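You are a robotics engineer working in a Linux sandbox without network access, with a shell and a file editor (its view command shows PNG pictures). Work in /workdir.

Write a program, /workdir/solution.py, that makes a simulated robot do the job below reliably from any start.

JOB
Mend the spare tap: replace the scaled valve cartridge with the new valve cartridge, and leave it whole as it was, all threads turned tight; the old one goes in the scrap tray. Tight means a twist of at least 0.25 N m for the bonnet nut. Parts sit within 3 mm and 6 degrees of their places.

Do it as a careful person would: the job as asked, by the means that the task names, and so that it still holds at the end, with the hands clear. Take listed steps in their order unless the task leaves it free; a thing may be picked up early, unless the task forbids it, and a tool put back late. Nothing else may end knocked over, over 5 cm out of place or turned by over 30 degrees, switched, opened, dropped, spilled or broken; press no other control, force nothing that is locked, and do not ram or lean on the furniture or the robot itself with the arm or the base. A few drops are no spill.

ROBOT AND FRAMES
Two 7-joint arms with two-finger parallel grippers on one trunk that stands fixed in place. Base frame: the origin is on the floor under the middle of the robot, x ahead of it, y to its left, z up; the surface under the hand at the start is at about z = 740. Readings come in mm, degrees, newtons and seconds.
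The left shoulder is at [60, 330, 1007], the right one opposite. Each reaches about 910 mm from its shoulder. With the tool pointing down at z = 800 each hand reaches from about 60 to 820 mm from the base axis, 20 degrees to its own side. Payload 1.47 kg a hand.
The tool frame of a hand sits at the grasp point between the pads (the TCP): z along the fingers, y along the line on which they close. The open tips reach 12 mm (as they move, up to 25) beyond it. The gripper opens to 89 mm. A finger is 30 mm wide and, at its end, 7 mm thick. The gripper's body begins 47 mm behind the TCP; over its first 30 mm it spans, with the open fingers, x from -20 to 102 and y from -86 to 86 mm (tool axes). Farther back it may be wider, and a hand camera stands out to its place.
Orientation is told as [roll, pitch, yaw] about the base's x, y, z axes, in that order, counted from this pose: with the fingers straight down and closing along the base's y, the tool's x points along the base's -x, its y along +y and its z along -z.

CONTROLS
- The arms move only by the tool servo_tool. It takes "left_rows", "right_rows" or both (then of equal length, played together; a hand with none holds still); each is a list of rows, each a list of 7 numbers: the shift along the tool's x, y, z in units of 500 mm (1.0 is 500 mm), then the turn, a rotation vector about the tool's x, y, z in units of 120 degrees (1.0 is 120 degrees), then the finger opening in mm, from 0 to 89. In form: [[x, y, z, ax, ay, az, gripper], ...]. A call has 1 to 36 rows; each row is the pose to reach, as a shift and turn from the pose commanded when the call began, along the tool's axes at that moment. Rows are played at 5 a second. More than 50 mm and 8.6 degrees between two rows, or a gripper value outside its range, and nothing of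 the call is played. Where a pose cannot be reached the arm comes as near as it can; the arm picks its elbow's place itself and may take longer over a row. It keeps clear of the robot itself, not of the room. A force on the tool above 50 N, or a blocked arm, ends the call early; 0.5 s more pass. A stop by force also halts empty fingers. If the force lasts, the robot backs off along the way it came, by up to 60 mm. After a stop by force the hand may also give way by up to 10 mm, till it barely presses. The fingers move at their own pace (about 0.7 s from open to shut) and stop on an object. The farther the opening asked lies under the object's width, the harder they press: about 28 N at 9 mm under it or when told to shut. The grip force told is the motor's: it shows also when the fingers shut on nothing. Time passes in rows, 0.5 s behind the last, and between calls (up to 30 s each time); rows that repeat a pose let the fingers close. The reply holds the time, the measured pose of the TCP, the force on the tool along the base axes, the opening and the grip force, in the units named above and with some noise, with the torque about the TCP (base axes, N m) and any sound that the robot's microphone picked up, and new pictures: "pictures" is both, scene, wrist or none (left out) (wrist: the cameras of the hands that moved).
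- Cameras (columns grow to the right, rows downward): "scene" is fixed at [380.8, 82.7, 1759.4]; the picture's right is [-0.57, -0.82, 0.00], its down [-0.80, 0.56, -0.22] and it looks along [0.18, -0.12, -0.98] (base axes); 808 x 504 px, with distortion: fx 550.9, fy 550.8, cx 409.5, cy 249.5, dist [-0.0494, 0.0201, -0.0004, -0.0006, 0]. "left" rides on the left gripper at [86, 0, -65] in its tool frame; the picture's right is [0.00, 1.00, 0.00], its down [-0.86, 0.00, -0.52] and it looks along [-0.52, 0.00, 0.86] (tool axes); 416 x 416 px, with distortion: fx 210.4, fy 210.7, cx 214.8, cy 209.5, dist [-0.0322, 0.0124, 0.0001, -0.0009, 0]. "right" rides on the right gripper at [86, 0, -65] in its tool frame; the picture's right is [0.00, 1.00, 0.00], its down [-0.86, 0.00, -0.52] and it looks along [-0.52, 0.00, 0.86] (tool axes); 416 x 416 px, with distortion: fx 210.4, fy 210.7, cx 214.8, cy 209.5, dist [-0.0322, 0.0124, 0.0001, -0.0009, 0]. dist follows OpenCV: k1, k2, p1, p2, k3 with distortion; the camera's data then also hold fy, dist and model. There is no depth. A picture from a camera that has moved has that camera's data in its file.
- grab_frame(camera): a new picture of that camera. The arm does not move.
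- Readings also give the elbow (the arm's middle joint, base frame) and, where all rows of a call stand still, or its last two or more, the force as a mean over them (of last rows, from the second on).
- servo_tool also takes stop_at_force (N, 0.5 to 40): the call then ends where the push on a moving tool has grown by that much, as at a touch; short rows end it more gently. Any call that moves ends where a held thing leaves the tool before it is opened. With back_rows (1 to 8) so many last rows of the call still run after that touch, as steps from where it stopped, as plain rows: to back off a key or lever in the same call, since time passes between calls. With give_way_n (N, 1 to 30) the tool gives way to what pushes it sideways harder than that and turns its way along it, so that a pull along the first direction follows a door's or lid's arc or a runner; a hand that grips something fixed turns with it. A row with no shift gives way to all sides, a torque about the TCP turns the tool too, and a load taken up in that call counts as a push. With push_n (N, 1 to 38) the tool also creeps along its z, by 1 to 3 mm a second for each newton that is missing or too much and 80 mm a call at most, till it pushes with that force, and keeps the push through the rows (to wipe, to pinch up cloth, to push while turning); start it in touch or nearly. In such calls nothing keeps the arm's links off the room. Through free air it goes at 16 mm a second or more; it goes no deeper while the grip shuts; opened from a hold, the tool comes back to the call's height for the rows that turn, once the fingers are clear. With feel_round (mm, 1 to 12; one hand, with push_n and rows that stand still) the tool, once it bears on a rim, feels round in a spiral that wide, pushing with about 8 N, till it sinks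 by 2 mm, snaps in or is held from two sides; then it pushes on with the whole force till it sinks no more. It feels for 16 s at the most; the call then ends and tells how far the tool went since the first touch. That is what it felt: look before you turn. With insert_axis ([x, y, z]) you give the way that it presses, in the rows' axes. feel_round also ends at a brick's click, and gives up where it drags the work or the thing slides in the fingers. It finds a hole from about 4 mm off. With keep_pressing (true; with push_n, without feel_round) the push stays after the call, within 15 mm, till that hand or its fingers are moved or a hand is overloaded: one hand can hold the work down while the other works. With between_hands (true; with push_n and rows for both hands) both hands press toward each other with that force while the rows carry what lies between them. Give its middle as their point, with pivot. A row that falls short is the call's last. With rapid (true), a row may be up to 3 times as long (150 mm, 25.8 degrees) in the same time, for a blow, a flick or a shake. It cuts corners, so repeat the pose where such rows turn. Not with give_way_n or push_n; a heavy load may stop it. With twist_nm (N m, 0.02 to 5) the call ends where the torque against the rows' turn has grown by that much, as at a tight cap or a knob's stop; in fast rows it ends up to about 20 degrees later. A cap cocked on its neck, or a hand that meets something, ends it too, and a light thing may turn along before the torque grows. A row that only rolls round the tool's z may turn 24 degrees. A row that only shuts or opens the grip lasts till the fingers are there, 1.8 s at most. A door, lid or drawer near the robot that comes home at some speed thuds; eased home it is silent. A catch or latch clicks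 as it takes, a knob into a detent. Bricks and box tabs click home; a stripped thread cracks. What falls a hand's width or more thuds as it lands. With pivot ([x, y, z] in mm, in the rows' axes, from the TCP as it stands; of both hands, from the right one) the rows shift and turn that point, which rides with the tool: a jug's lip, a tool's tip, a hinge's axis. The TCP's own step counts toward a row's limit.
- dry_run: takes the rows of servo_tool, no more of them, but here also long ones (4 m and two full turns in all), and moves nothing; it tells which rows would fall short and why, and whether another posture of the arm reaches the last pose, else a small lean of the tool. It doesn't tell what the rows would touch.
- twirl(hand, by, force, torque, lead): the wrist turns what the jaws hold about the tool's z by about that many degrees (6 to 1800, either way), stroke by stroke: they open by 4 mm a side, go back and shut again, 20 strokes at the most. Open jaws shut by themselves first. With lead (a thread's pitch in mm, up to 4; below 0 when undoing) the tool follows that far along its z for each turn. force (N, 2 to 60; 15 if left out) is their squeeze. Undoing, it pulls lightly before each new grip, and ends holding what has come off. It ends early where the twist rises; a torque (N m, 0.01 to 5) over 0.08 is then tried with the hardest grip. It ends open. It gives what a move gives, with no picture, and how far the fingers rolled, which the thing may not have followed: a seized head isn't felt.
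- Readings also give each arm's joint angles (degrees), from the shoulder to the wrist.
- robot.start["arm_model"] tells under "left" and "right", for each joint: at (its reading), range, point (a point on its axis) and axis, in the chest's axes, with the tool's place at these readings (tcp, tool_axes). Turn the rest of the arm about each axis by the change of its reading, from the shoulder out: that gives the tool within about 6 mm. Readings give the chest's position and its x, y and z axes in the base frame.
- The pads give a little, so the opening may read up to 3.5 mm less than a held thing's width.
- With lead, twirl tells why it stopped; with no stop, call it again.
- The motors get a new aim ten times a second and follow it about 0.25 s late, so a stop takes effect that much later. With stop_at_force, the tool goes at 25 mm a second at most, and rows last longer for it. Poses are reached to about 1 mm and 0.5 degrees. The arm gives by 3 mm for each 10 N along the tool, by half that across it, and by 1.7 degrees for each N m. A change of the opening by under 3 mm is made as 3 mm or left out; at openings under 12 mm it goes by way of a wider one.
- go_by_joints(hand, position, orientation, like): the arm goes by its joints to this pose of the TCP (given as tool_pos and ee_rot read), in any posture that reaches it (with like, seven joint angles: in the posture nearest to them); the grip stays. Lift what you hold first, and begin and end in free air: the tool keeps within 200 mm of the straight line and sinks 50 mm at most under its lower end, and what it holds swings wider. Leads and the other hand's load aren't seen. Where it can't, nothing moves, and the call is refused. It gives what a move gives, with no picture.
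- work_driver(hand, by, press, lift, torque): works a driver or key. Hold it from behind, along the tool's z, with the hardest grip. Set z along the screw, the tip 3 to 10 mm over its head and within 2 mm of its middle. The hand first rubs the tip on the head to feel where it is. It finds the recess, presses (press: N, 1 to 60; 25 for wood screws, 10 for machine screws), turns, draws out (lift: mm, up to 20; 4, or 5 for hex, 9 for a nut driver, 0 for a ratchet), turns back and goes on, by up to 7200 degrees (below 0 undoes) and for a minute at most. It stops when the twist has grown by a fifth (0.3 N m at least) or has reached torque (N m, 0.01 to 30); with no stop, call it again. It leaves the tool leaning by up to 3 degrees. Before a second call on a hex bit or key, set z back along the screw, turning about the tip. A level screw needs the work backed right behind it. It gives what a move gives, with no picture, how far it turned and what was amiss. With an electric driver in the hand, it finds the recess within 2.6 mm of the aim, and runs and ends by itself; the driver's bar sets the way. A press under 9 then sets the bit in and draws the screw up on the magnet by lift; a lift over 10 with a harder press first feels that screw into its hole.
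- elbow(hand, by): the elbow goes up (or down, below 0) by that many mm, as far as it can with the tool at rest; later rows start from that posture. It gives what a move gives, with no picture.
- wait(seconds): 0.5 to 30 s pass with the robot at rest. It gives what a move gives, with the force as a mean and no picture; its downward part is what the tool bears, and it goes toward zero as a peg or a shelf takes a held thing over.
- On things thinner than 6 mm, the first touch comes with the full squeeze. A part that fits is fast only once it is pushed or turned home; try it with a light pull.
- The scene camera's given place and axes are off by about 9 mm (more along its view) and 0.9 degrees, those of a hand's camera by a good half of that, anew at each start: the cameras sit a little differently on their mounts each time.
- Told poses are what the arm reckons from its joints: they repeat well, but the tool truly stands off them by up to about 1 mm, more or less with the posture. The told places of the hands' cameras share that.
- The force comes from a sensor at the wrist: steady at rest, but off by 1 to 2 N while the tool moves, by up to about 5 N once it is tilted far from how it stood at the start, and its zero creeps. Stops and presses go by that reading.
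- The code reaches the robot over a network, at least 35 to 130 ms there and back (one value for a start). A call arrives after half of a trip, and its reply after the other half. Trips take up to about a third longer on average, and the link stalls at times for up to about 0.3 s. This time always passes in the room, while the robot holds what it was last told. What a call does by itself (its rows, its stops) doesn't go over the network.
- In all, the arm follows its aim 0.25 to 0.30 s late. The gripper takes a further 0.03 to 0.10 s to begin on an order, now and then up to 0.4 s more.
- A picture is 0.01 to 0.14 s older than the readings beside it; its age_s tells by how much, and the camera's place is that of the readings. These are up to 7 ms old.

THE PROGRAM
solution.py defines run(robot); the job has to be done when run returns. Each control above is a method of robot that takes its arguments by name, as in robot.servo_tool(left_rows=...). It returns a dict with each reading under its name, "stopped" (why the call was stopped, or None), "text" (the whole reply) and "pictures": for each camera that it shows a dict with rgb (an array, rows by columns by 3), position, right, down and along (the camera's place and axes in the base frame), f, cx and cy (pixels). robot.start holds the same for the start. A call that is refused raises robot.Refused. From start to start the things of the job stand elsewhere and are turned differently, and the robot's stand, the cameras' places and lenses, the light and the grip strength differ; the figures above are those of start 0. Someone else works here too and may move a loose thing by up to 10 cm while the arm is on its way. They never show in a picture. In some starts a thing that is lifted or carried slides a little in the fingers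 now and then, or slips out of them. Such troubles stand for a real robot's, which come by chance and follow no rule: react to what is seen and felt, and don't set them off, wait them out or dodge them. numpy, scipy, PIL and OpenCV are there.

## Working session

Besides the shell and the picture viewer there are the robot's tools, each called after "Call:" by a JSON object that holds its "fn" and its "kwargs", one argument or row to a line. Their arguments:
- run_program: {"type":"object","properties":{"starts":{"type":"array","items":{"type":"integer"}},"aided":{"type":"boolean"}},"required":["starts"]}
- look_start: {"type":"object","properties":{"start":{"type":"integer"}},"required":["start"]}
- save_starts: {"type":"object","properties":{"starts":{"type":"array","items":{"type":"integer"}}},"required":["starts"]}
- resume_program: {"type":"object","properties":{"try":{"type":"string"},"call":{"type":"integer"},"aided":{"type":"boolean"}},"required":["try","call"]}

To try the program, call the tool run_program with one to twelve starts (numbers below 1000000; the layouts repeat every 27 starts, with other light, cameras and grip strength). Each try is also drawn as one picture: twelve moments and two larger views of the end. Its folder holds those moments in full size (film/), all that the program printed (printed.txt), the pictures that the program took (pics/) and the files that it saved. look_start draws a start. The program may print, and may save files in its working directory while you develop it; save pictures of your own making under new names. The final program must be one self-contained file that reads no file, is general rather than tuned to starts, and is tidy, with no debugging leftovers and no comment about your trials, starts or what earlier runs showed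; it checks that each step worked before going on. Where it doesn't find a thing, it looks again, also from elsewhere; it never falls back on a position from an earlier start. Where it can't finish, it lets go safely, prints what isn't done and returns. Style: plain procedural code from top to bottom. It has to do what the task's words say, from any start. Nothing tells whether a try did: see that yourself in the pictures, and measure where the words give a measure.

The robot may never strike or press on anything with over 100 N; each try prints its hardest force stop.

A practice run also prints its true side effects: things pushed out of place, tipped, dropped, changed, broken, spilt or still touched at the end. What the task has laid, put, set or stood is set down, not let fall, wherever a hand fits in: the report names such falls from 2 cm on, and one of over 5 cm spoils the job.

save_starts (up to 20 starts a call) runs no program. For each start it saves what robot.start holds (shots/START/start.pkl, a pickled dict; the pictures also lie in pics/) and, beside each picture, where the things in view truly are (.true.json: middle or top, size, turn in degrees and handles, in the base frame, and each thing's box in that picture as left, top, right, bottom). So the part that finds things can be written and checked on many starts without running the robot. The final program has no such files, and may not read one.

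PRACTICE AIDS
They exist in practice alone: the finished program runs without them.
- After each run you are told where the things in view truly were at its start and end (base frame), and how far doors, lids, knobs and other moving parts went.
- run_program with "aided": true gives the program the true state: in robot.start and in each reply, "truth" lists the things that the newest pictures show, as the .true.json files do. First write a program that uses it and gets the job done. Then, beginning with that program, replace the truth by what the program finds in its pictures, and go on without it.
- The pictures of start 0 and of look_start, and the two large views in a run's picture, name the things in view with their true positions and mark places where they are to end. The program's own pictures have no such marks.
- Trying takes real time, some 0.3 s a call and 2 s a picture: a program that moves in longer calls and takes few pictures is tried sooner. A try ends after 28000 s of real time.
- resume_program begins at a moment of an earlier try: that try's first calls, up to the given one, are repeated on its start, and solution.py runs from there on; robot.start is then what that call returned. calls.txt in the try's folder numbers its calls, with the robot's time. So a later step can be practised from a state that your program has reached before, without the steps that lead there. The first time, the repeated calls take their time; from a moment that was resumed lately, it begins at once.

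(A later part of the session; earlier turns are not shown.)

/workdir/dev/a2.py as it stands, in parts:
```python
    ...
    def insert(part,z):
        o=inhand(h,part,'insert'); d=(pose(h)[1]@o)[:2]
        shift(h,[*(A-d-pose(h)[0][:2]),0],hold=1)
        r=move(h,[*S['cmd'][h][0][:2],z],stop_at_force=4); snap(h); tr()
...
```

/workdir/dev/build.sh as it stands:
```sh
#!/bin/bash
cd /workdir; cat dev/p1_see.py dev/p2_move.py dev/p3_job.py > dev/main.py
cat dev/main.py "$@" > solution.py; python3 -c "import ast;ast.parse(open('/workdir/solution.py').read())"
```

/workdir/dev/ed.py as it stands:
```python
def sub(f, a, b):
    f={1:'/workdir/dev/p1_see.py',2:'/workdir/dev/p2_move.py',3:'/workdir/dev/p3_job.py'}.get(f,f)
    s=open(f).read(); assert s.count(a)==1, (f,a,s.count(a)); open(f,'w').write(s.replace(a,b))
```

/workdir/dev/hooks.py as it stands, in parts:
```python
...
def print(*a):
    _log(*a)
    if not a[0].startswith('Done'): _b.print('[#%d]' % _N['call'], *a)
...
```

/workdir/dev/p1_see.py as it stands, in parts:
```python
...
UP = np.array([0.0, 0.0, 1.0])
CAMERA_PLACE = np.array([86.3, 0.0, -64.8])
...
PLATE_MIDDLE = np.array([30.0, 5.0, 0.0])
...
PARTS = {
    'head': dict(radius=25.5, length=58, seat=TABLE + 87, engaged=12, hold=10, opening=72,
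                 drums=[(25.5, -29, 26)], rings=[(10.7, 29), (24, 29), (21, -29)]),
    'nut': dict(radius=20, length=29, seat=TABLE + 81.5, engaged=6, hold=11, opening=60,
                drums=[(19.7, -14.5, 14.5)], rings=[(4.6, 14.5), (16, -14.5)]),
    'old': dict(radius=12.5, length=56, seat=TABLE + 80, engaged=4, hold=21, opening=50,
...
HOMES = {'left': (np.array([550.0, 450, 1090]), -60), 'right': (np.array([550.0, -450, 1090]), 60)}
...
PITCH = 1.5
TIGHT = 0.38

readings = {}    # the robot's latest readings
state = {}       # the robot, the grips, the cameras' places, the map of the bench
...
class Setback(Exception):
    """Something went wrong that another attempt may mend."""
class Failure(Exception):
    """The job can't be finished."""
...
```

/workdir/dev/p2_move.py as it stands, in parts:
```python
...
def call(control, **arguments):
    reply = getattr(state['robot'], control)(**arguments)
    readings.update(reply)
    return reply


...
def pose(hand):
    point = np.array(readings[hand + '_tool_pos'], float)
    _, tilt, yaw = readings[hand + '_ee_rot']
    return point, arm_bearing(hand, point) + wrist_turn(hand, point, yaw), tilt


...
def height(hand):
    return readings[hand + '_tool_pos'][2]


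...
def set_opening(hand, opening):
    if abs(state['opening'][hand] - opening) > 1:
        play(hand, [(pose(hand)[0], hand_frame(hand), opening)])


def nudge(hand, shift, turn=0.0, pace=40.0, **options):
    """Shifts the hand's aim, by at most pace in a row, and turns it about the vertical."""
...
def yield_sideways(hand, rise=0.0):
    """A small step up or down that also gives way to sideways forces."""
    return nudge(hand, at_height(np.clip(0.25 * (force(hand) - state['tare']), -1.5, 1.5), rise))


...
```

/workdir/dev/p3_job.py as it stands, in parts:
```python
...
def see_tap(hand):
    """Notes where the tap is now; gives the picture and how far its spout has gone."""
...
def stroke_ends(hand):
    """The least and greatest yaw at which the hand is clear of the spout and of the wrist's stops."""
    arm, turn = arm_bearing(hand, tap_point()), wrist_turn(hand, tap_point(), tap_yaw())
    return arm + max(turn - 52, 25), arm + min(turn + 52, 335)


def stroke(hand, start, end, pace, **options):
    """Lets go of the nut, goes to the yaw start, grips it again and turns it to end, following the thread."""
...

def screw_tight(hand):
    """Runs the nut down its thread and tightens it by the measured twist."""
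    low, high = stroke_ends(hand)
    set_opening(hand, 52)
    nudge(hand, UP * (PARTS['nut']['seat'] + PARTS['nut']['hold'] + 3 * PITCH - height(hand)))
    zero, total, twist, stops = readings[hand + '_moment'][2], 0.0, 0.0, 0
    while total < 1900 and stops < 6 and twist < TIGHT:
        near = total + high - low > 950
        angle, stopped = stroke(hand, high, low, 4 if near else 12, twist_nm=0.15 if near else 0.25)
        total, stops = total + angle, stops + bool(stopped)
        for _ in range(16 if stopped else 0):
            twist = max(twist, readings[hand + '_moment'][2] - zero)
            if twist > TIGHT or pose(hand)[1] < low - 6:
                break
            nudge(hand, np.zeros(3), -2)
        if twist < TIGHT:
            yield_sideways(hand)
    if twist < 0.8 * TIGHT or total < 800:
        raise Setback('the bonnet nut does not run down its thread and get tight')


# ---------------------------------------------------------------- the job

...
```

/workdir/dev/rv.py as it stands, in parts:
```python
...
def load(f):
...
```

View /tmp/m.png

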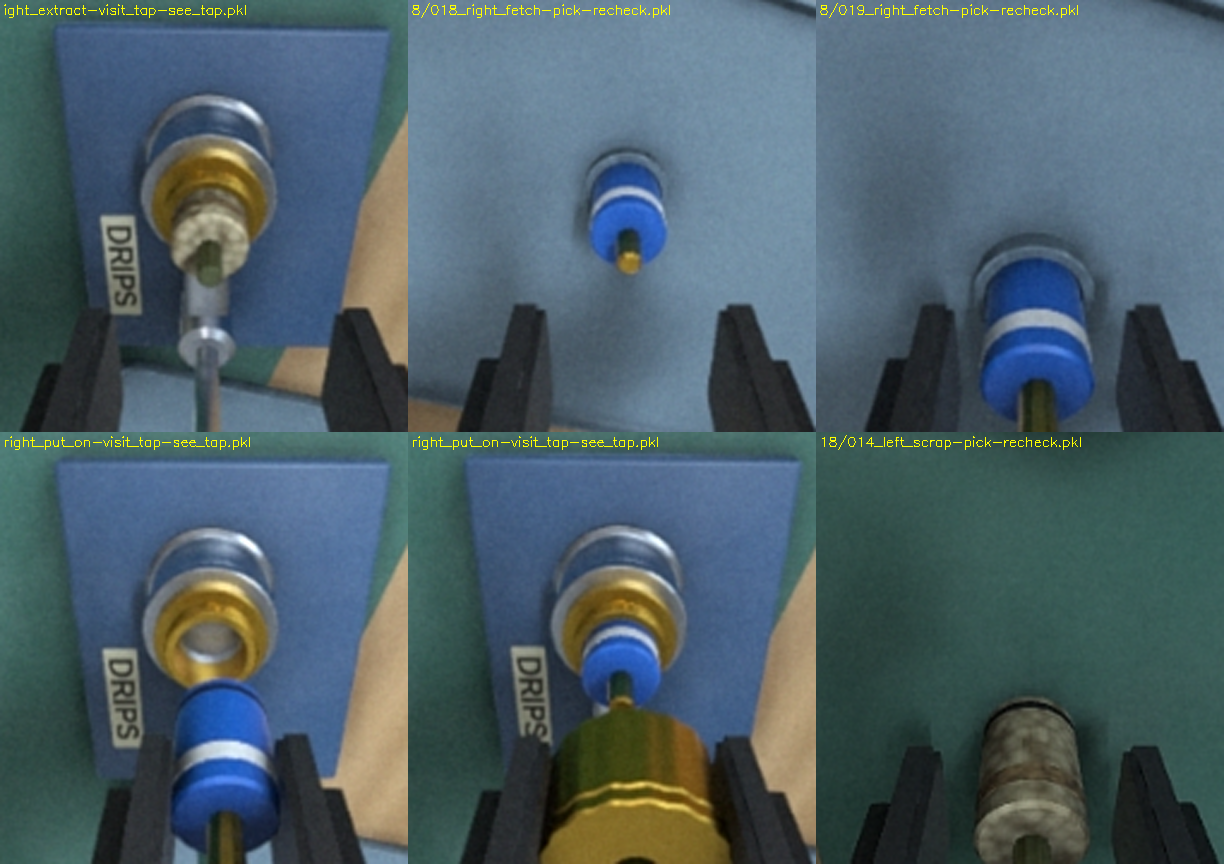

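View /tmp/m2.png

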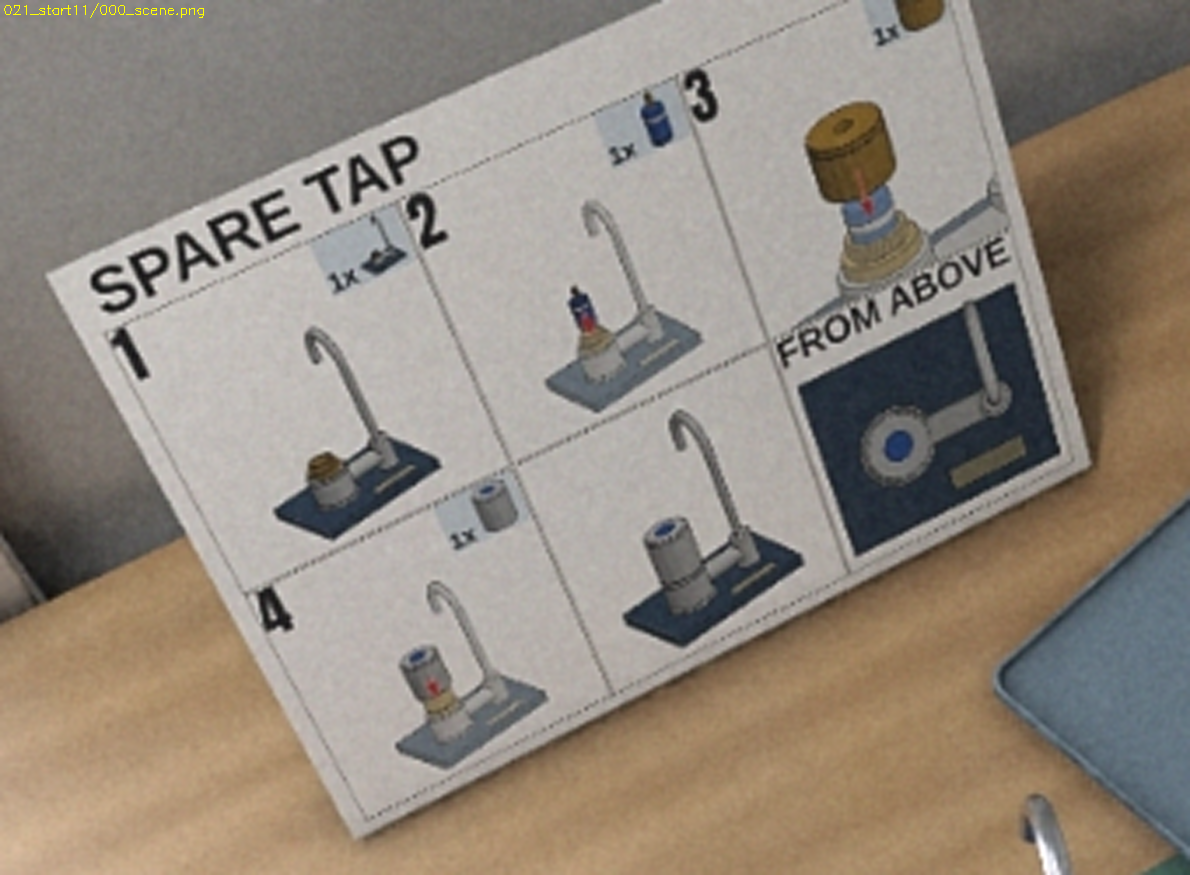

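```bash
cd /workdir; grep -n "screw_tight" runs/021_start18/log.txt | tail -16 | cut -c1-170; grep -A4 "screw_tight" runs/021_start18/log.txt | tail -4 | cut -c1-170; sed -n 250,262p runs/021_start18/calls.txt | cut -c1-150; grep "unscrew/stroke" runs/021_start18/log.txt | head -4 | cut -c1-170
```

```text
247:#235 t393 r put_on/screw_tight/stroke 606.6 -149.4 833.0 | 0.1 0.3 -126.4 |F -0.2 2.7 0.0 |M 0.02 0.12 0.05 |w 39.9 27.4  
248:#236 t394 r screw_tight/yield_sideways/nudge 606.6 -149.4 833.0 | 0.1 0.3 -126.2 |F -0.5 1.3 -0.1 |M 0.07 0.0 -0.03 |w 39.9 27.6  
249:#237 t397 r put_on/screw_tight/stroke 605.8 -149.5 833.9 | 0.0 -0.1 -22.2 |F -0.1 -0.2 -0.3 |M -0.28 0.15 0.02 |w 38.7 27.8  
250:#238 t403 r put_on/screw_tight/stroke 606.9 -149.2 833.3 | 0.0 0.1 -126.0 |F 0.6 -0.1 -0.2 |M 0.14 0.23 0.06 |w 38.7 27.6  
251:#239 t404 r screw_tight/yield_sideways/nudge 606.9 -149.2 833.3 | 0.0 0.1 -126.3 |F -0.9 0.6 -0.2 |M -0.19 -0.32 0.05 |w 38.7 27.9  
252:#240 t408 r put_on/screw_tight/stroke 606.6 -149.7 832.9 | -0.1 -0.3 -22.0 |F -1.4 -0.9 1.5 |M -0.31 0.17 -0.02 |w 39.9 27.7  
253:#241 t411 r put_on/screw_tight/stroke 606.4 -149.6 832.8 | 0.0 -0.2 -64.1 |F -1.5 -0.1 -0.2 |M 0.13 -0.42 -0.16 |w 39.9 27.6  stopped in row 13 (right hand): the torq
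254:#242 t412 r put_on/screw_tight/nudge 606.4 -149.6 832.7 | 0.0 -0.2 -65.3 |F 1.9 1.1 -0.4 |M -0.11 0.15 0.27 |w 39.9 27.7  
255:#243 t413 r put_on/screw_tight/nudge 606.4 -149.5 832.7 | 0.0 -0.2 -67.1 |F -1.4 -0.3 0.6 |M 0.02 -0.14 0.37 |w 39.9 27.7  
256:#244 t414 r put_on/screw_tight/nudge 606.6 -150.1 832.7 | 0.0 -0.2 -69.4 |F 0.0 -0.7 -0.1 |M -0.09 -0.04 0.27 |w 39.6 27.8  
257:#245 t415 r put_on/screw_tight/nudge 606.4 -149.6 832.7 | 0.0 -0.2 -71.3 |F -1.0 -0.4 0.0 |M 0.09 -0.24 0.2 |w 39.6 27.4  
258:#246 t416 r put_on/screw_tight/nudge 606.4 -149.2 832.6 | 0.0 -0.2 -73.3 |F 1.8 2.7 -0.4 |M -0.15 0.1 0.2 |w 39.6 26.5  
259:#247 t417 r put_on/screw_tight/nudge 606.6 -149.9 832.8 | 0.0 -0.1 -75.5 |F -0.9 0.3 1.0 |M -0.1 0.12 0.09 |w 39.3 25.9  
260:#248 t418 r put_on/screw_tight/nudge 606.6 -150.0 832.8 | 0.0 -0.1 -77.5 |F -0.8 0.1 0.0 |M 0.06 -0.17 0.06 |w 38.7 25.2  
261:#249 t419 r put_on/screw_tight/nudge 606.5 -149.5 832.8 | 0.0 -0.1 -79.4 |F 1.0 2.0 -0.3 |M 0.0 -0.1 0.28 |w 38.4 24.2  
262:#250 t420 r put_on/screw_tight/nudge 606.6 -149.7 832.8 | 0.0 -0.1 -81.0 |F -0.8 -0.5 0.8 |M -0.04 0.24 0.41 |w 38.7 24.8  
#251 t421 r put_on/set_opening 606.6 -149.8 832.8 | -0.1 -0.1 -82.0 |F -0.3 0.5 -0.4 |M -0.06 -0.04 0.02 |w 60.0 0.1  
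#252 t422 r put_on/leave_tap/nudge 606.6 -149.5 900.8 | 0.0 0.0 -82.0 |F -0.2 0.5 -0.3 |M -0.05 -0.04 0.02 |w 60.3 0.0  
#253 t424 r put_on/leave_tap/move 485.2 -144.5 898.8 | -0.1 -0.1 -74.0 |F -0.4 0.4 -0.6 |M -0.05 -0.06 0.01 |w 60.0 0.0  
Done: screw the bonnet nut on tight.
250 419.9 s servo_tool
251 420.9 s servo_tool
252 422.1 s servo_tool
253 423.5 s servo_tool
254 424.5 s servo_tool
255 425.5 s servo_tool
256 425.5 s grab_frame
257 426.4 s servo_tool
258 432.6 s servo_tool
259 432.6 s grab_frame
260 434.2 s servo_tool
261 435.4 s servo_tool
262 436.6 s servo_tool
#45 t71 r extract/unscrew/stroke 606.5 -150.2 832.5 | -0.1 0.1 -126.1 |F -4.2 -0.3 1.0 |M -0.02 -0.21 0.01 |w 39.6 28.3  
#46 t75 r extract/unscrew/stroke 607.5 -149.7 832.9 | 0.0 0.0 -22.2 |F 0.4 2.7 -0.1 |M 0.32 -0.3 0.04 |w 39.6 28.3  
#50 t81 r extract/unscrew/stroke 607.1 -149.1 832.7 | -0.2 0.2 -126.3 |F 0.0 3.0 -0.4 |M -0.16 -0.3 -0.03 |w 39.6 28.0  
#51 t83 r extract/unscrew/stroke 606.5 -149.3 833.1 | -0.1 0.1 -22.1 |F -1.9 2.1 0.4 |M 0.07 -0.01 -0.04 |w 39.6 27.9  
```

```bash
cd /workdir; cat > /tmp/ny.py <<'EOF'
import glob,pickle,sys
for d in sorted(glob.glob('runs/021_*')+glob.glob('runs/018_*')):
    o=[]
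    for f in sorted(glob.glob(d+'/*see_tap.pkl')):
        T=pickle.load(open(f,'rb'))['truth']; n=T.get('bonnet nut'); t=T.get('spare tap')
        if n and t and 815<n['centre'][2]<830:
            x='%.0f@%.1f'%((n['yaw']-t['yaw']+180)%360-180,n['centre'][2])
            if not o or o[-1]!=x: o.append(x)
    print(d,o)
print(n)
EOF
python3 /tmp/ny.py
```

```text
runs/018_start1 ['0@822.0', '24@822.0']
runs/018_start3 ['0@822.0', '7@822.0']
runs/018_start4 ['0@822.0', '6@822.0']
runs/018_start5 ['0@822.0', '-4@822.0']
runs/018_start6 ['0@822.0', '4@822.0']
runs/018_start7 ['0@822.0', '8@822.0']
runs/018_start8 ['0@822.0', '6@822.0']
runs/018_start9 ['0@822.0', '-9@822.0']
runs/021_start11 ['0@822.0', '21@822.0']
runs/021_start18 ['0@822.0', '9@822.0']
runs/021_start19 ['0@822.0', '7@822.0']
runs/021_start20 ['0@822.0', '17@822.0']
runs/021_start21 ['0@822.0', '7@822.0']
runs/021_start22 ['0@822.0', '113@822.0']
runs/021_start23 ['0@822.0', '-17@822.0']
runs/021_start24 ['0@822.0', '25@822.0']
runs/021_start25 ['0@822.0', '37@822.0']
runs/021_start26 ['0@822.0', '5@822.0']
{'name': 'bonnet nut', 'centre': [526.0, 19.0, 822.0], 'size': [40.0, 40.0, 29.0], 'yaw': -51.0, 'tilt': 0, 'foot_top_z': [807.0, 836.0]}
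```

```bash
cd /workdir; grep "unscrew\|pull\|lower_onto\|screw_tight" runs/021_start22/log.txt | sed -n '18,200p' | grep -v yield | sed -e 's/stopped in row \([0-9]*\).*/STOP \1/' | cut -c1-140 | tail -60
```

```text
#82 t144 r extract/unscrew/nudge 608.8 22.3 835.9 | 0.2 -0.1 -15.2 |F -0.5 -0.6 2.0 |M 0.02 0.02 0.05 |w 38.5 28.2  
#83 t147 r extract/unscrew/stroke 609.3 21.8 835.4 | 0.2 0.1 -119.4 |F -0.1 0.0 0.1 |M -0.03 -0.02 -0.01 |w 40.0 27.9  
#84 t149 r extract/unscrew/stroke 609.6 21.9 835.9 | 0.2 -0.3 -14.9 |F 2.8 1.4 -0.2 |M 0.03 0.01 -0.02 |w 40.0 27.6  
#86 t151 r extract/unscrew/nudge 609.6 21.9 835.9 | 0.2 -0.3 -15.0 |F 0.9 -1.6 -8.1 |M 0.04 -0.1 0.0 |w 40.0 28.2  
#87 t152 r extract/unscrew/nudge 609.6 22.0 835.9 | 0.2 -0.3 -15.0 |F -2.3 -4.4 0.1 |M -0.02 0.0 0.01 |w 40.0 27.8  
#88 t156 r extract/unscrew/stroke 609.9 22.5 836.9 | 0.3 0.0 -119.4 |F 0.3 0.1 2.1 |M 0.03 0.07 -0.02 |w 38.7 27.6  
#89 t158 r extract/unscrew/stroke 609.1 22.6 837.1 | 0.0 -0.3 -14.8 |F -1.1 0.0 2.6 |M -0.05 -0.08 0.0 |w 38.7 27.7  
#91 t160 r extract/unscrew/nudge 608.9 22.8 839.4 | -0.1 -0.3 -15.1 |F -0.2 0.1 -1.7 |M 0.0 -0.02 0.01 |w 38.7 28.3  
#92 t161 r extract/unscrew/nudge 609.3 22.6 837.1 | 0.0 -0.3 -15.1 |F -0.4 -0.2 1.1 |M -0.01 0.02 0.02 |w 38.7 27.8  
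#93 t164 r extract/unscrew/stroke 609.5 22.7 836.5 | 0.1 0.0 -119.3 |F -0.3 -0.3 0.0 |M 0.0 -0.09 0.01 |w 40.0 28.3  
#94 t166 r extract/unscrew/stroke 608.7 22.7 836.5 | 0.0 -0.3 -14.9 |F -0.7 0.1 -0.2 |M -0.06 -0.06 0.01 |w 40.0 28.3  
#96 t168 r extract/unscrew/nudge 609.1 22.8 840.1 | 0.0 -0.4 -15.1 |F 0.0 0.1 -0.9 |M -0.01 -0.01 0.0 |w 40.0 28.2  
Done: unscrew the bonnet nut.
Done: pull the old cartridge out.
#174 t300 r put_on/lower_onto_tap/move 611.0 22.4 900.6 | 0.0 0.0 -66.9 |F -0.5 0.3 -0.5 |M -0.04 -0.09 0.01 |w 24.9 28.2  
#175 t301 r put_on/lower_onto_tap/move 611.1 21.1 899.5 | 0.0 0.0 -66.9 |F -0.4 0.1 -0.6 |M -0.01 -0.06 0.0 |w 24.9 27.9  
#176 t302 r put_on/lower_onto_tap/move 609.9 22.4 900.5 | 0.0 0.0 -66.8 |F -0.1 0.1 -0.3 |M 0.01 -0.02 0.01 |w 24.9 27.7  
#177 t303 r put_on/lower_onto_tap/move 611.2 22.4 899.6 | 0.0 0.0 -66.9 |F -0.6 -0.2 -0.3 |M 0.04 -0.09 0.02 |w 24.9 27.9  
#178 t304 r put_on/lower_onto_tap/move 610.1 22.1 900.0 | 0.0 0.0 -66.9 |F -0.1 0.2 -0.6 |M -0.01 -0.02 0.01 |w 24.9 28.3  
#179 t310 r lower_onto_tap/lower/nudge 610.3 22.2 841.2 | 0.0 0.0 -66.9 |F -0.2 0.0 0.0 |M 0.01 -0.04 0.01 |w 24.9 27.6  STOP 26
#180 t311 r lower_onto_tap/lower/nudge 610.2 22.2 841.2 | 0.0 0.0 -66.9 |F 0.0 0.0 0.4 |M 0.0 -0.01 0.0 |w 24.9 27.9  STOP 2
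#205 t343 r put_on/lower_onto_tap/move 611.3 21.2 901.1 | 0.1 0.0 -67.2 |F -0.5 -0.1 -1.3 |M 0.03 -0.08 0.0 |w 40.0 27.9  
#206 t344 r put_on/lower_onto_tap/move 611.4 20.8 899.7 | 0.1 0.0 -67.2 |F -0.4 -0.3 -1.5 |M 0.05 -0.06 0.01 |w 40.0 27.1  
#207 t349 r lower_onto_tap/lower/nudge 611.5 20.6 840.9 | 0.1 0.0 -67.2 |F -0.6 0.1 0.1 |M 0.02 -0.14 0.01 |w 40.0 27.9  STOP 26
#208 t351 r lower_onto_tap/lower/nudge 611.3 20.5 840.9 | 0.1 0.0 -67.2 |F -0.7 -0.5 0.3 |M 0.05 -0.1 0.01 |w 40.0 28.3  STOP 3
#209 t359 r put_on/lower_onto_tap/nudge 610.1 21.3 836.7 | -0.4 -0.6 -67.3 |F -0.5 -0.4 -0.1 |M 0.0 -0.03 0.03 |w 40.0 27.4  the right tool 
#210 t360 r lower_onto_tap/lower/nudge 610.1 21.3 836.7 | -0.4 -0.6 -67.3 |F -0.2 -0.2 -0.1 |M 0.03 -0.04 0.03 |w 40.0 28.2  STOP 3
#211 t361 r put_on/screw_tight/set_opening 610.1 21.3 836.7 | -0.4 -0.6 -67.3 |F -0.3 -0.1 -0.2 |M 0.02 -0.06 0.01 |w 52.4 0.1  
#212 t362 r put_on/screw_tight/nudge 610.1 21.3 836.7 | -0.4 -0.6 -67.3 |F -0.3 -0.1 -0.4 |M 0.03 -0.06 0.01 |w 52.4 0.1  
#213 t366 r put_on/screw_tight/stroke 610.8 22.0 836.8 | -0.6 -0.1 -15.1 |F 4.1 4.9 -0.4 |M 0.04 -0.1 0.0 |w 39.6 28.0  
#214 t368 r put_on/screw_tight/stroke 609.2 20.9 836.7 | -0.2 -0.5 -119.3 |F -1.9 2.0 0.5 |M 0.07 0.19 0.05 |w 39.6 28.1  
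#216 t373 r put_on/screw_tight/stroke 609.9 22.2 835.9 | -0.5 0.2 -14.6 |F 0.6 2.3 -0.5 |M 0.04 -0.12 0.0 |w 39.6 27.4  
#217 t375 r put_on/screw_tight/stroke 609.7 22.1 835.5 | -0.1 -0.5 -119.6 |F 0.8 2.8 0.0 |M 0.22 0.16 0.05 |w 39.6 27.7  
#219 t380 r put_on/screw_tight/stroke 610.4 22.1 835.9 | -0.7 0.1 -14.7 |F 0.7 2.2 -0.5 |M 0.04 -0.06 0.0 |w 39.6 28.0  
#220 t382 r put_on/screw_tight/stroke 609.4 21.6 835.6 | -0.1 -0.7 -119.5 |F -3.2 -0.5 0.3 |M 0.01 0.18 0.05 |w 39.6 28.4  
#222 t387 r put_on/screw_tight/stroke 609.3 22.2 836.0 | -0.4 -0.2 -14.8 |F 0.4 2.9 1.1 |M -0.07 -0.03 0.02 |w 39.6 27.8  
#223 t389 r put_on/screw_tight/stroke 609.6 22.2 835.5 | -0.2 -0.5 -119.0 |F 1.3 2.7 -0.1 |M 0.29 0.2 0.05 |w 39.6 28.0  
#225 t394 r put_on/screw_tight/stroke 610.3 22.1 835.1 | -0.7 -0.2 -15.4 |F -0.3 -0.8 -0.4 |M 0.08 -0.05 0.04 |w 39.2 28.5  
#226 t396 r put_on/screw_tight/stroke 609.2 21.6 834.6 | -0.1 -0.7 -119.3 |F -3.2 -3.8 1.1 |M 0.07 0.2 0.05 |w 39.2 27.6  
#228 t400 r put_on/screw_tight/stroke 609.3 22.3 834.1 | -0.3 -0.2 -14.8 |F 0.8 2.3 0.0 |M 0.05 -0.07 0.01 |w 40.0 27.7  
#229 t402 r put_on/screw_tight/stroke 609.7 22.3 833.7 | -0.1 -0.4 -119.6 |F 3.2 3.7 -0.3 |M 0.27 0.17 0.04 |w 39.6 27.7  
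#231 t407 r put_on/screw_tight/stroke 609.4 22.4 834.0 | -0.6 0.0 -15.1 |F -3.2 -0.6 -0.3 |M 0.13 -0.15 0.0 |w 39.2 27.6  
#232 t410 r put_on/screw_tight/stroke 609.6 22.2 833.7 | 0.0 -0.8 -119.3 |F -0.7 -1.0 0.0 |M 0.15 0.09 0.04 |w 38.7 27.1  
#234 t414 r put_on/screw_tight/stroke 609.7 22.4 833.7 | -0.7 -0.2 -15.0 |F -1.2 -1.0 -0.2 |M 0.24 -0.23 0.05 |w 40.0 27.8  
#235 t417 r put_on/screw_tight/stroke 609.8 21.9 833.4 | -0.3 -0.6 -119.1 |F 0.8 0.0 -0.2 |M 0.08 0.19 -0.02 |w 40.0 27.7  
#237 t422 r put_on/screw_tight/stroke 610.0 22.0 833.2 | -0.7 -0.1 -15.2 |F -0.3 0.8 -0.2 |M 0.02 -0.32 -0.02 |w 39.2 27.4  
#238 t424 r put_on/screw_tight/stroke 609.5 21.9 832.7 | -0.4 -0.8 -119.5 |F -3.7 -2.2 0.6 |M 0.01 0.21 0.05 |w 39.2 28.0  
#240 t428 r put_on/screw_tight/stroke 609.2 22.3 832.7 | -0.7 0.0 -14.8 |F 0.4 2.3 -0.3 |M -0.09 0.02 -0.02 |w 40.0 28.1  
#241 t435 r put_on/screw_tight/stroke 609.9 22.3 832.3 | -0.1 -0.5 -119.2 |F 0.5 3.0 0.0 |M 0.18 -0.02 0.04 |w 40.0 27.9  
#243 t439 r put_on/screw_tight/stroke 609.7 22.3 832.8 | -0.8 -0.2 -15.0 |F -1.3 -0.8 0.8 |M -0.11 0.04 0.06 |w 38.7 28.2  
#244 t442 r put_on/screw_tight/stroke 609.6 22.3 832.8 | -0.4 -0.2 -56.0 |F -1.2 -0.2 0.1 |M 0.08 -0.08 -0.21 |w 38.7 27.9  STOP 12
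#245 t443 r put_on/screw_tight/nudge 609.6 22.3 832.8 | -0.4 -0.2 -57.0 |F -0.4 -1.2 0.6 |M -0.02 0.26 0.22 |w 38.7 27.8  
#246 t444 r put_on/screw_tight/nudge 609.6 22.2 832.8 | -0.3 -0.2 -59.2 |F -1.3 -1.2 0.3 |M 0.16 -0.32 0.4 |w 38.7 27.5  
#262 t464 r put_on/lower_onto_tap/move 611.0 21.0 900.6 | 0.2 0.1 -67.0 |F -0.1 -0.3 -0.2 |M 0.06 -0.02 0.02 |w 50.8 27.9  
#263 t465 r put_on/lower_onto_tap/move 611.4 22.4 899.3 | 0.2 0.1 -66.9 |F -0.5 -0.3 -0.6 |M 0.06 -0.07 0.01 |w 50.8 27.2  
#264 t466 r put_on/lower_onto_tap/move 610.1 22.4 900.5 | -0.3 0.3 -66.9 |F -0.4 0.0 -0.8 |M 0.02 -0.07 0.01 |w 50.8 28.1  
#265 t467 r put_on/lower_onto_tap/move 611.3 21.4 900.3 | 0.0 -0.4 -66.4 |F -0.4 0.3 -0.6 |M -0.01 -0.08 0.01 |w 50.8 27.9  
#266 t468 r put_on/lower_onto_tap/move 611.1 21.4 899.9 | 0.2 0.1 -66.9 |F -0.5 0.1 -0.6 |M 0.01 -0.07 0.01 |w 50.8 27.4  
#267 t473 r lower_onto_tap/lower/nudge 610.9 22.4 845.9 | 0.2 0.1 -66.9 |F -0.6 -0.2 0.1 |M 0.05 -0.09 0.01 |w 50.8 27.7  STOP 24
#268 t474 r lower_onto_tap/lower/nudge 610.8 22.4 845.9 | 0.1 0.1 -66.9 |F -0.5 -0.5 0.2 |M 0.07 -0.05 0.01 |w 50.8 27.6  STOP 3
```

```bash
cd /workdir; cat > dev/x1.py <<'EOF'

def run(robot):
    readings.update(robot.start)
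    hand = 'right'
    state.update(robot=robot, busy=hand, worker='right', axis=-PLATE_MIDDLE, taken=[], missed=[], tare=np.zeros(3),
                 opening={h: min(89, readings[h + '_width']) for h in HOMES}, lens={h: CAMERA_PLACE for h in HOMES})
    set_opening(hand, 52); set_opening(hand, 0)
    out = []
    for k in range(22):
        nudge(hand, np.zeros(3), 1.0)
        out.append('%.1f:%.2f/%.1f' % (readings[hand + '_ee_rot'][2], readings[hand + '_moment'][2], readings[hand + '_width']))
    print('undo', *out)
    out = []
    for k in range(50):
        nudge(hand, np.zeros(3), -1.0)
        out.append('%.1f:%.2f/%.1f' % (readings[hand + '_ee_rot'][2], readings[hand + '_moment'][2], readings[hand + '_width']))
    print('redo', *out)
EOF
dev/build.sh dev/x1.py; grep -n "screw_tight" runs/021_start22/log.txt | tail -1 | cut -c1-60; grep "unscrew/stroke" runs/021_start22/log.txt | head -2 | cut -c1-100;  sed -n 38,48p runs/021_start22/log.txt | cut -c1-120
```

```text
258:#246 t444 r put_on/screw_tight/nudge 609.6 22.2 832.8 | 
#38 t70 r extract/unscrew/stroke 609.8 22.7 832.4 | 0.1 0.0 -119.3 |F 0.5 1.5 1.3 |M 0.02 0.14 0.06 
#39 t74 r extract/unscrew/stroke 609.0 22.3 832.8 | 0.2 0.0 -15.3 |F -0.2 -0.6 4.1 |M 0.02 0.21 0.01
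#34 t57 r take_off/extract/move 611.2 21.9 900.1 | -0.1 0.0 -67.1 |F 0.2 0.1 -0.2 |M -0.01 0.03 0.0 |w 60.1 0.0  
#35 t58 r take_off/extract/move 610.1 22.0 900.0 | 0.1 -0.1 -67.3 |F 0.1 0.1 0.0 |M 0.0 0.01 0.0 |w 60.1 0.1  
#36 t65 r extract/lower/nudge 609.7 22.8 831.5 | 0.1 -0.1 -67.3 |F 0.0 0.2 -0.1 |M -0.03 0.0 0.01 |w 60.1 0.1  
#37 t66 r extract/take_hold/set_opening 609.3 22.8 832.4 | 0.0 -0.1 -67.2 |F -3.9 -1.5 1.3 |M 0.01 -0.19 0.03 |w 40.0 27
#38 t70 r extract/unscrew/stroke 609.8 22.7 832.4 | 0.1 0.0 -119.3 |F 0.5 1.5 1.3 |M 0.02 0.14 0.06 |w 39.6 28.3  
#39 t74 r extract/unscrew/stroke 609.0 22.3 832.8 | 0.2 0.0 -15.3 |F -0.2 -0.6 4.1 |M 0.02 0.21 0.01 |w 39.6 28.1  
#40 t75 r unscrew/yield_sideways/nudge 609.0 22.3 832.8 | 0.2 0.0 -15.4 |F 1.2 1.7 1.5 |M 0.1 -0.06 0.03 |w 39.6 27.9  
#41 t76 r extract/unscrew/nudge 609.0 22.3 832.9 | 0.1 0.1 -15.4 |F 2.4 1.5 -2.6 |M 0.15 -0.01 0.02 |w 39.6 28.3  
#42 t77 r extract/unscrew/nudge 609.0 22.3 832.9 | 0.1 0.0 -15.4 |F 1.0 1.5 1.0 |M -0.11 0.02 0.0 |w 39.6 28.0  
#43 t80 r extract/unscrew/stroke 609.5 21.9 832.2 | 0.2 -0.1 -119.2 |F -0.7 -0.5 1.1 |M 0.02 0.26 0.01 |w 39.6 27.3  
#44 t82 r extract/unscrew/stroke 609.6 22.0 832.6 | 0.2 -0.3 -15.1 |F 1.0 1.0 -0.3 |M -0.34 0.11 -0.03 |w 39.6 28.0  
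```

Call:
{"fn": "resume_program", "kwargs": {
  "try": "021_start22",
  "call": 246
}}

```text
start 22: the program ran to its end; ended at 521 s after 74 calls; force stops 0; side effects: st nut is still touched; picture: runs/022_start22/film.png
truly, at the start (base frame, mm): spare tap middle [628.0, -3.0, 845.0], turned -66.0 degrees; new valve cartridge middle [676.0, -264.0, 772.0], turned 86.0 degrees; tap head middle [610.0, 22.0, 827.0], turned -66.0 degrees; scrap top [838.0, 192.0, 744.0], turned -95.0 degrees
truly, at the end (base frame, mm): spare tap middle [628.0, -3.0, 845.0], turned -66.0 degrees; new valve cartridge middle [611.0, 22.0, 820.0], turned 84.0 degrees; bonnet nut middle [610.0, 22.0, 822.0], turned 39.0 degrees; tap head middle [461.0, -20.0, 769.0], turned -66.0 degrees; scaled valve cartridge middle [833.0, 187.0, 772.0], turned -26.0 degrees; scrap top [838.0, 192.0, 744.0], turned -95.0 degrees; scrap tray middle [838.0, 192.0, 755.0], turned -95.0 degrees; spares tray middle [703.0, -296.0, 746.0], turned -94.0 degrees; red tea towel middle [736.0, 425.0, 762.0], its own corners [[777.0, 407.0, 741.0], [831.0, 338.0, 784.0], [676.0, 401.0, 741.0], [737.0, 542.0, 741.0]], 21% lying open; tap leaflet middle [979.0, -102.0, 873.0], turned -91.0 degrees
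undo -58.9:-0.15/38.7 -58.1:-0.29/38.5 -56.9:-0.23/38.5 -56.1:-0.16/38.5 -55.1:-0.12/38.7 -54.1:-0.13/38.7 -52.9:-0.10/38.7 -52.0:-0.06/38.7 -50.7:-0.10/38.7 -49.6:-0.01/38.7 -48.6:0.05/38.7 -47.6:-0.02/38.7 -46.5:0.05/38.5 -45.8:-0.02/38.5 -44.7:-0.02/38.5 -43.5:-0.01/38.5 -42.7:-0.03/38.5 -41.7:-0.01/38.5 -40.7:0.04/38.5 -39.7:-0.02/38.5 -38.7:0.02/38.5 -37.5:-0.02/38.5
redo -38.7:0.00/38.5 -39.7:0.02/38.5 -40.4:-0.02/38.5 -41.4:0.05/38.5 -42.5:0.05/38.5 -43.5:0.04/38.5 -44.4:0.01/38.5 -45.5:0.03/38.5 -46.5:0.03/38.5 -47.5:-0.03/38.5 -48.5:-0.01/38.5 -49.5:0.02/38.5 -50.6:0.02/38.5 -51.6:0.00/38.5 -52.4:0.08/38.5 -53.3:0.03/38.5 -54.1:0.10/38.5 -55.1:0.20/38.7 -56.3:0.14/38.7 -57.0:0.34/38.7 -58.1:0.39/38.7 -59.3:0.28/38.7 -59.9:0.44/38.7 -60.9:0.27/38.7 -61.9:0.47/38.7 -62.7:0.33/38.7 -63.6:0.38/38.7 -64.5:0.52/38.7 -65.9:0.44/39.2 -66.7:0.57/39.2 -67.6:0.41/39.2 -68.6:0.50/39.2 -69.7:0.44/39.6 -70.6:0.51/39.6 -71.9:0.45/39.6 -72.9:0.38/39.6 -73.9:0.37/39.6 -74.8:0.44/39.6 -75.9:0.34/39.6 -76.9:0.33/40.0 -77.8:0.34/40.0 -78.9:0.41/40.0 -80.0:0.33/40.0 -81.2:0.37/40.0 -81.9:0.26/40.0 -83.2:0.31/40.0 -84.0:0.27/40.0 -85.5:0.14/39.6 -86.0:0.29/39.6 -87.0:0.14/39.6
```

```bash
cd /workdir; cat > dev/x1.py <<'EOF'

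def run(robot):
    readings.update(robot.start)
    hand = 'right'
    state.update(robot=robot, busy=hand, worker='right', axis=-PLATE_MIDDLE, taken=[], missed=[], tare=np.zeros(3),
                 opening={h: min(89, readings[h + '_width']) for h in HOMES}, lens={h: CAMERA_PLACE for h in HOMES})
    state['opening'][hand] = 0
    for k in range(9):
        out = [readings[hand + '_moment'][2]]
        for _ in range(6):
            call('wait', seconds=0.5); out.append(readings[hand + '_moment'][2])
        print(readings[hand + '_ee_rot'][2], readings[hand + '_width'], *out)
        nudge(hand, np.zeros(3), -2.0)
    for torque in (0.5, 0.7, 1.0, 1.5, 3.0):
        r = call('twirl', hand=hand, by=60, force=60, torque=torque)
        print(torque, ' | '.join(l for l in r['text'].split('\n') if not l.startswith(('left', 'right_', 'chest', 'right joints'))))
EOF
dev/build.sh dev/x1.py
```

```text
(no output)
```

Call:
{"fn": "resume_program", "kwargs": {
  "try": "021_start22",
  "call": 246
}}

```text
start 22: the program ran to its end; ended at 591 s after 68 calls; force stops 0; side effects: none; picture: runs/023_start22/film.png
truly, at the start (base frame, mm): spare tap middle [628.0, -3.0, 845.0], turned -66.0 degrees; new valve cartridge middle [676.0, -264.0, 772.0], turned 86.0 degrees; tap head middle [610.0, 22.0, 827.0], turned -66.0 degrees; scrap top [838.0, 192.0, 744.0], turned -95.0 degrees
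truly, at the end (base frame, mm): spare tap middle [582.0, -39.0, 845.0], turned -131.0 degrees; new valve cartridge middle [597.0, -13.0, 820.0], turned 20.0 degrees; bonnet nut middle [597.0, -12.0, 822.0], turned -28.0 degrees; tap head middle [461.0, -20.0, 769.0], turned -66.0 degrees; scaled valve cartridge middle [833.0, 187.0, 772.0], turned -26.0 degrees; scrap top [838.0, 192.0, 744.0], turned -95.0 degrees; scrap tray middle [838.0, 192.0, 755.0], turned -95.0 degrees; spares tray middle [703.0, -296.0, 746.0], turned -94.0 degrees; tap leaflet middle [979.0, -102.0, 873.0], turned -91.0 degrees; red tea towel middle [736.0, 425.0, 762.0], its own corners [[777.0, 407.0, 741.0], [831.0, 338.0, 784.0], [676.0, 401.0, 741.0], [737.0, 542.0, 741.0]], 21% lying open
-59.5 38.7 0.4 0.11 0.23 0.18 0.16 0.08 -0.01
-61.3 38.7 0.36 0.23 0.07 0.14 0.22 -0.01 0.31
-63.3 38.7 0.42 0.5 0.08 0.05 0.07 0.22 0.05
-65.2 38.7 0.63 0.34 0.12 0.29 0.2 0.19 0.28
-67.3 39.2 0.62 0.39 0.19 0.33 0.28 0.18 0.37
-69.3 39.2 0.6 0.22 0.24 0.1 0.36 0.15 0.38
-71.0 39.2 0.45 0.21 0.36 0.15 0.13 0.3 0.05
-73.4 39.6 0.32 0.14 0.08 0.27 0.35 0.07 0.32
-75.3 39.6 0.48 0.35 0.02 0.21 0.25 0.2 0.04
0.5 clock: 526.0 | fingers rolled: 16.0 | strokes: 2 | stopped: the twist at the wrist rose to the torque asked for
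0.7 clock: 532.5 | fingers rolled: 60.0 | strokes: 1
1.0 clock: 550.5 | fingers rolled: 52.0 | strokes: 2 | stopped: the twist at the wrist rose to the torque asked for
1.5 clock: 573.9 | fingers rolled: 60.0 | strokes: 3
3.0 clock: 591.4 | fingers rolled: 18.0 | strokes: 1 | stopped: the grip shut on nothing
```

```bash
cd /workdir; cat > dev/x1.py <<'EOF'

def run(robot):
    readings.update(robot.start)
    hand = 'right'
    state.update(robot=robot, busy=hand, worker='right', axis=-PLATE_MIDDLE, taken=[], missed=[], tare=np.zeros(3),
                 opening={h: min(89, readings[h + '_width']) for h in HOMES}, lens={h: CAMERA_PLACE for h in HOMES})
    state['opening'][hand] = 0
    def show():
        m = readings[hand + '_moment'][2]; w = readings[hand + '_width']
        T = {t['name']: t for t in call('grab_frame', camera=hand)['truth']}
        return '%.0f[%s,%s]:%.2f/%.1f' % (readings[hand + '_ee_rot'][2], T.get('bonnet nut', {}).get('yaw'), T.get('spare tap', {}).get('yaw'), m, w)
    print(show())
    for turn, n in ((1.5, 18), (-1.5, 30), (1.5, 20)):
        out = []
        for k in range(n):
            nudge(hand, np.zeros(3), turn); out.append(show())
        print(turn, *out)
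EOF
dev/build.sh dev/x1.py; grep -h "take_hold" runs/02[01]_*/log.txt runs/018_*/log.txt | awk '{print $(NF)}' | sort -n | uniq -c | awk '{printf "%s:%s ", $2, $1}'
```

```text
27.0:1 27.2:2 27.3:10 27.4:7 27.5:13 27.6:12 27.7:22 27.8:16 27.9:24 28.0:24 28.1:13 28.2:11 28.3:6 28.4:5 28.5:5 28.6:1 28.7:1 grep: runs/018_*/log.txt: No such file or directory
```

Call:
{"fn": "resume_program", "kwargs": {
  "try": "021_start22",
  "call": 37,
  "aided": true
}}

```text
start 22: the program ran to its end; ended at 143 s after 137 calls; force stops 0; side effects: st nut is still touched; picture: runs/024_start22/film.png
truly, at the start (base frame, mm): spare tap middle [628.0, -3.0, 845.0], turned -66.0 degrees; new valve cartridge middle [676.0, -264.0, 772.0], turned 86.0 degrees; tap head middle [610.0, 22.0, 827.0], turned -66.0 degrees; scrap top [838.0, 192.0, 744.0], turned -95.0 degrees
truly, at the end (base frame, mm): spare tap middle [628.0, -3.0, 845.0], turned -66.0 degrees; new valve cartridge middle [676.0, -264.0, 772.0], turned 86.0 degrees; bonnet nut middle [610.0, 22.0, 822.0], turned -48.0 degrees; tap head middle [461.0, -20.0, 769.0], turned -66.0 degrees; scaled valve cartridge middle [610.0, 22.0, 820.0], turned -66.0 degrees; scrap top [838.0, 192.0, 744.0], turned -95.0 degrees; scrap tray middle [838.0, 192.0, 755.0], turned -95.0 degrees; spares tray middle [703.0, -296.0, 746.0], turned -94.0 degrees; red tea towel middle [736.0, 425.0, 762.0], its own corners [[777.0, 407.0, 741.0], [831.0, 338.0, 784.0], [676.0, 401.0, 741.0], [737.0, 542.0, 741.0]], 21% lying open; tap leaflet middle [979.0, -102.0, 873.0], turned -91.0 degrees
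-67[-66.0,-66.0]:0.03/40.0
1.5 -66[-65.0,-66.0]:-0.01/40.0 -64[-63.0,-66.0]:0.01/40.0 -63[-62.0,-66.0]:-0.04/40.0 -61[-60.0,-66.0]:-0.02/40.0 -60[-59.0,-66.0]:-0.02/40.0 -58[-57.0,-66.0]:-0.04/40.0 -57[-56.0,-66.0]:-0.04/40.0 -55[-54.0,-66.0]:-0.04/40.0 -54[-53.0,-66.0]:0.00/40.0 -52[-51.0,-66.0]:-0.01/40.0 -51[-50.0,-66.0]:-0.02/40.0 -49[-48.0,-66.0]:-0.01/40.0 -48[-47.0,-66.0]:0.00/40.0 -46[-45.0,-66.0]:0.02/40.0 -45[-44.0,-66.0]:-0.02/40.0 -43[-42.0,-66.0]:-0.03/40.0 -42[-41.0,-66.0]:0.00/40.0 -40[-39.0,-66.0]:0.00/40.0
-1.5 -42[-41.0,-66.0]:0.02/40.0 -43[-42.0,-66.0]:-0.02/40.0 -45[-44.0,-66.0]:0.01/40.0 -46[-45.0,-66.0]:0.04/40.0 -48[-46.0,-66.0]:0.03/40.0 -49[-48.0,-66.0]:0.02/40.0 -51[-49.0,-66.0]:-0.01/40.0 -52[-51.0,-66.0]:-0.01/40.0 -54[-52.0,-66.0]:-0.01/40.0 -56[-54.0,-66.0]:0.02/40.0 -57[-55.0,-66.0]:-0.04/40.0 -58[-57.0,-66.0]:-0.01/40.0 -60[-58.0,-66.0]:0.05/40.0 -62[-60.0,-66.0]:0.02/40.0 -63[-61.0,-66.0]:0.03/40.0 -64[-63.0,-66.0]:0.04/40.0 -66[-64.0,-66.0]:-0.01/40.0 -67[-66.0,-66.0]:-0.02/40.0 -69[-67.0,-66.0]:0.04/40.0 -70[-69.0,-66.0]:-0.04/40.0 -72[-70.0,-66.0]:0.11/40.0 -73[-71.0,-66.0]:0.12/40.0 -75[-73.0,-66.0]:0.17/40.0 -76[-74.0,-66.0]:0.18/40.0 -77[-75.0,-66.0]:0.16/40.0 -79[-77.0,-66.0]:0.23/40.0 -80[-77.0,-66.0]:0.34/40.0 -82[-78.0,-66.0]:0.30/39.6 -83[-78.0,-66.0]:0.27/39.6 -85[-78.0,-66.0]:0.05/39.6
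1.5 -84[-77.0,-66.0]:-0.21/39.6 -83[-76.0,-66.0]:-0.17/39.6 -81[-74.0,-66.0]:-0.18/39.6 -80[-73.0,-66.0]:-0.04/39.6 -78[-71.0,-66.0]:-0.10/39.6 -76[-69.0,-66.0]:-0.01/39.6 -75[-68.0,-66.0]:-0.04/39.6 -74[-66.0,-66.0]:-0.02/39.6 -72[-65.0,-66.0]:0.02/39.6 -70[-63.0,-66.0]:-0.03/39.6 -69[-62.0,-66.0]:0.00/39.6 -68[-60.0,-66.0]:-0.01/39.6 -66[-59.0,-66.0]:0.00/39.6 -64[-57.0,-66.0]:-0.02/39.6 -63[-56.0,-66.0]:-0.02/39.6 -62[-54.0,-66.0]:-0.03/39.6 -60[-53.0,-66.0]:-0.01/39.6 -58[-51.0,-66.0]:0.02/39.6 -57[-49.0,-66.0]:-0.02/39.6 -55[-48.0,-66.0]:-0.02/39.6
```

```bash
cd /workdir/dev; cat > /tmp/edit4.py <<'EOF'
import sys; sys.path.insert(0,'/workdir/dev')
from ed import sub
s=open('/workdir/dev/p3_job.py').read()
i=s.index('def screw_tight(hand):'); j=s.index('# ---------------------------------------------------------------- the job')
s=s[:i]+'''def screw_tight(hand):
    """Runs the nut down its thread, then turns on in small steps until four readings show it tight."""
    low, high = stroke_ends(hand)
    set_opening(hand, 52)
    nudge(hand, UP * (PARTS['nut']['seat'] + PARTS['nut']['hold'] + 3 * PITCH - height(hand)))
    zero, total, stops, tight = readings[hand + '_moment'][2], 0.0, 0, 0
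    while total < 1900 and stops < 5 and tight < 4:
        near = total + high - low > 950
        angle, stopped = stroke(hand, high, low, 4 if near else 12, twist_nm=0.15 if near else 0.25)
        total, stops = total + angle, stops + bool(stopped)
        for _ in range(24 if stopped else 0):
            if tight == 4 or pose(hand)[1] < low - 6:
                break
            nudge(hand, np.zeros(3), -1.5)
            tight += readings[hand + '_moment'][2] - zero > TIGHT
        if tight < 4:
            yield_sideways(hand)
    if tight < 2 or total < 800:
        raise Setback('the bonnet nut does not run down its thread and get tight')


'''+s[j:]
open('/workdir/dev/p3_job.py','w').write(s)
sub(1,'TIGHT = 0.38','TIGHT = 0.35')
EOF
python3 /tmp/edit4.py
cat > hooks_twist.py <<'EOF'

# ---- development: measures how tight the nut is
_screw0 = screw_tight
def _yaws(hand):
    T = {t['name']: t for t in call('grab_frame', camera=hand)['truth']}
    return T['bonnet nut']['yaw'], T['spare tap']['yaw']
def _screw(hand):
    a = _yaws(hand); _screw0(hand); set_opening(hand, 60); b = _yaws(hand)
    set_opening(hand, 0); out = []
    for k in range(16):
        nudge(hand, np.zeros(3), 2.0); out.append(-readings[hand + '_moment'][2])
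    c = _yaws(hand)
    print('TWIST turned %.0f tap %.0f undone %.0f:' % ((a[0] - a[1] - b[0] + b[1] + 180) % 360 - 180, b[1] - a[1], c[0] - b[0]), ' '.join('%.2f' % x for x in out))
    raise Failure('test')
screw_tight = _screw
EOF
./build.sh dev/hooks.py dev/hooks_twist.py
```

```text
(no output)
```

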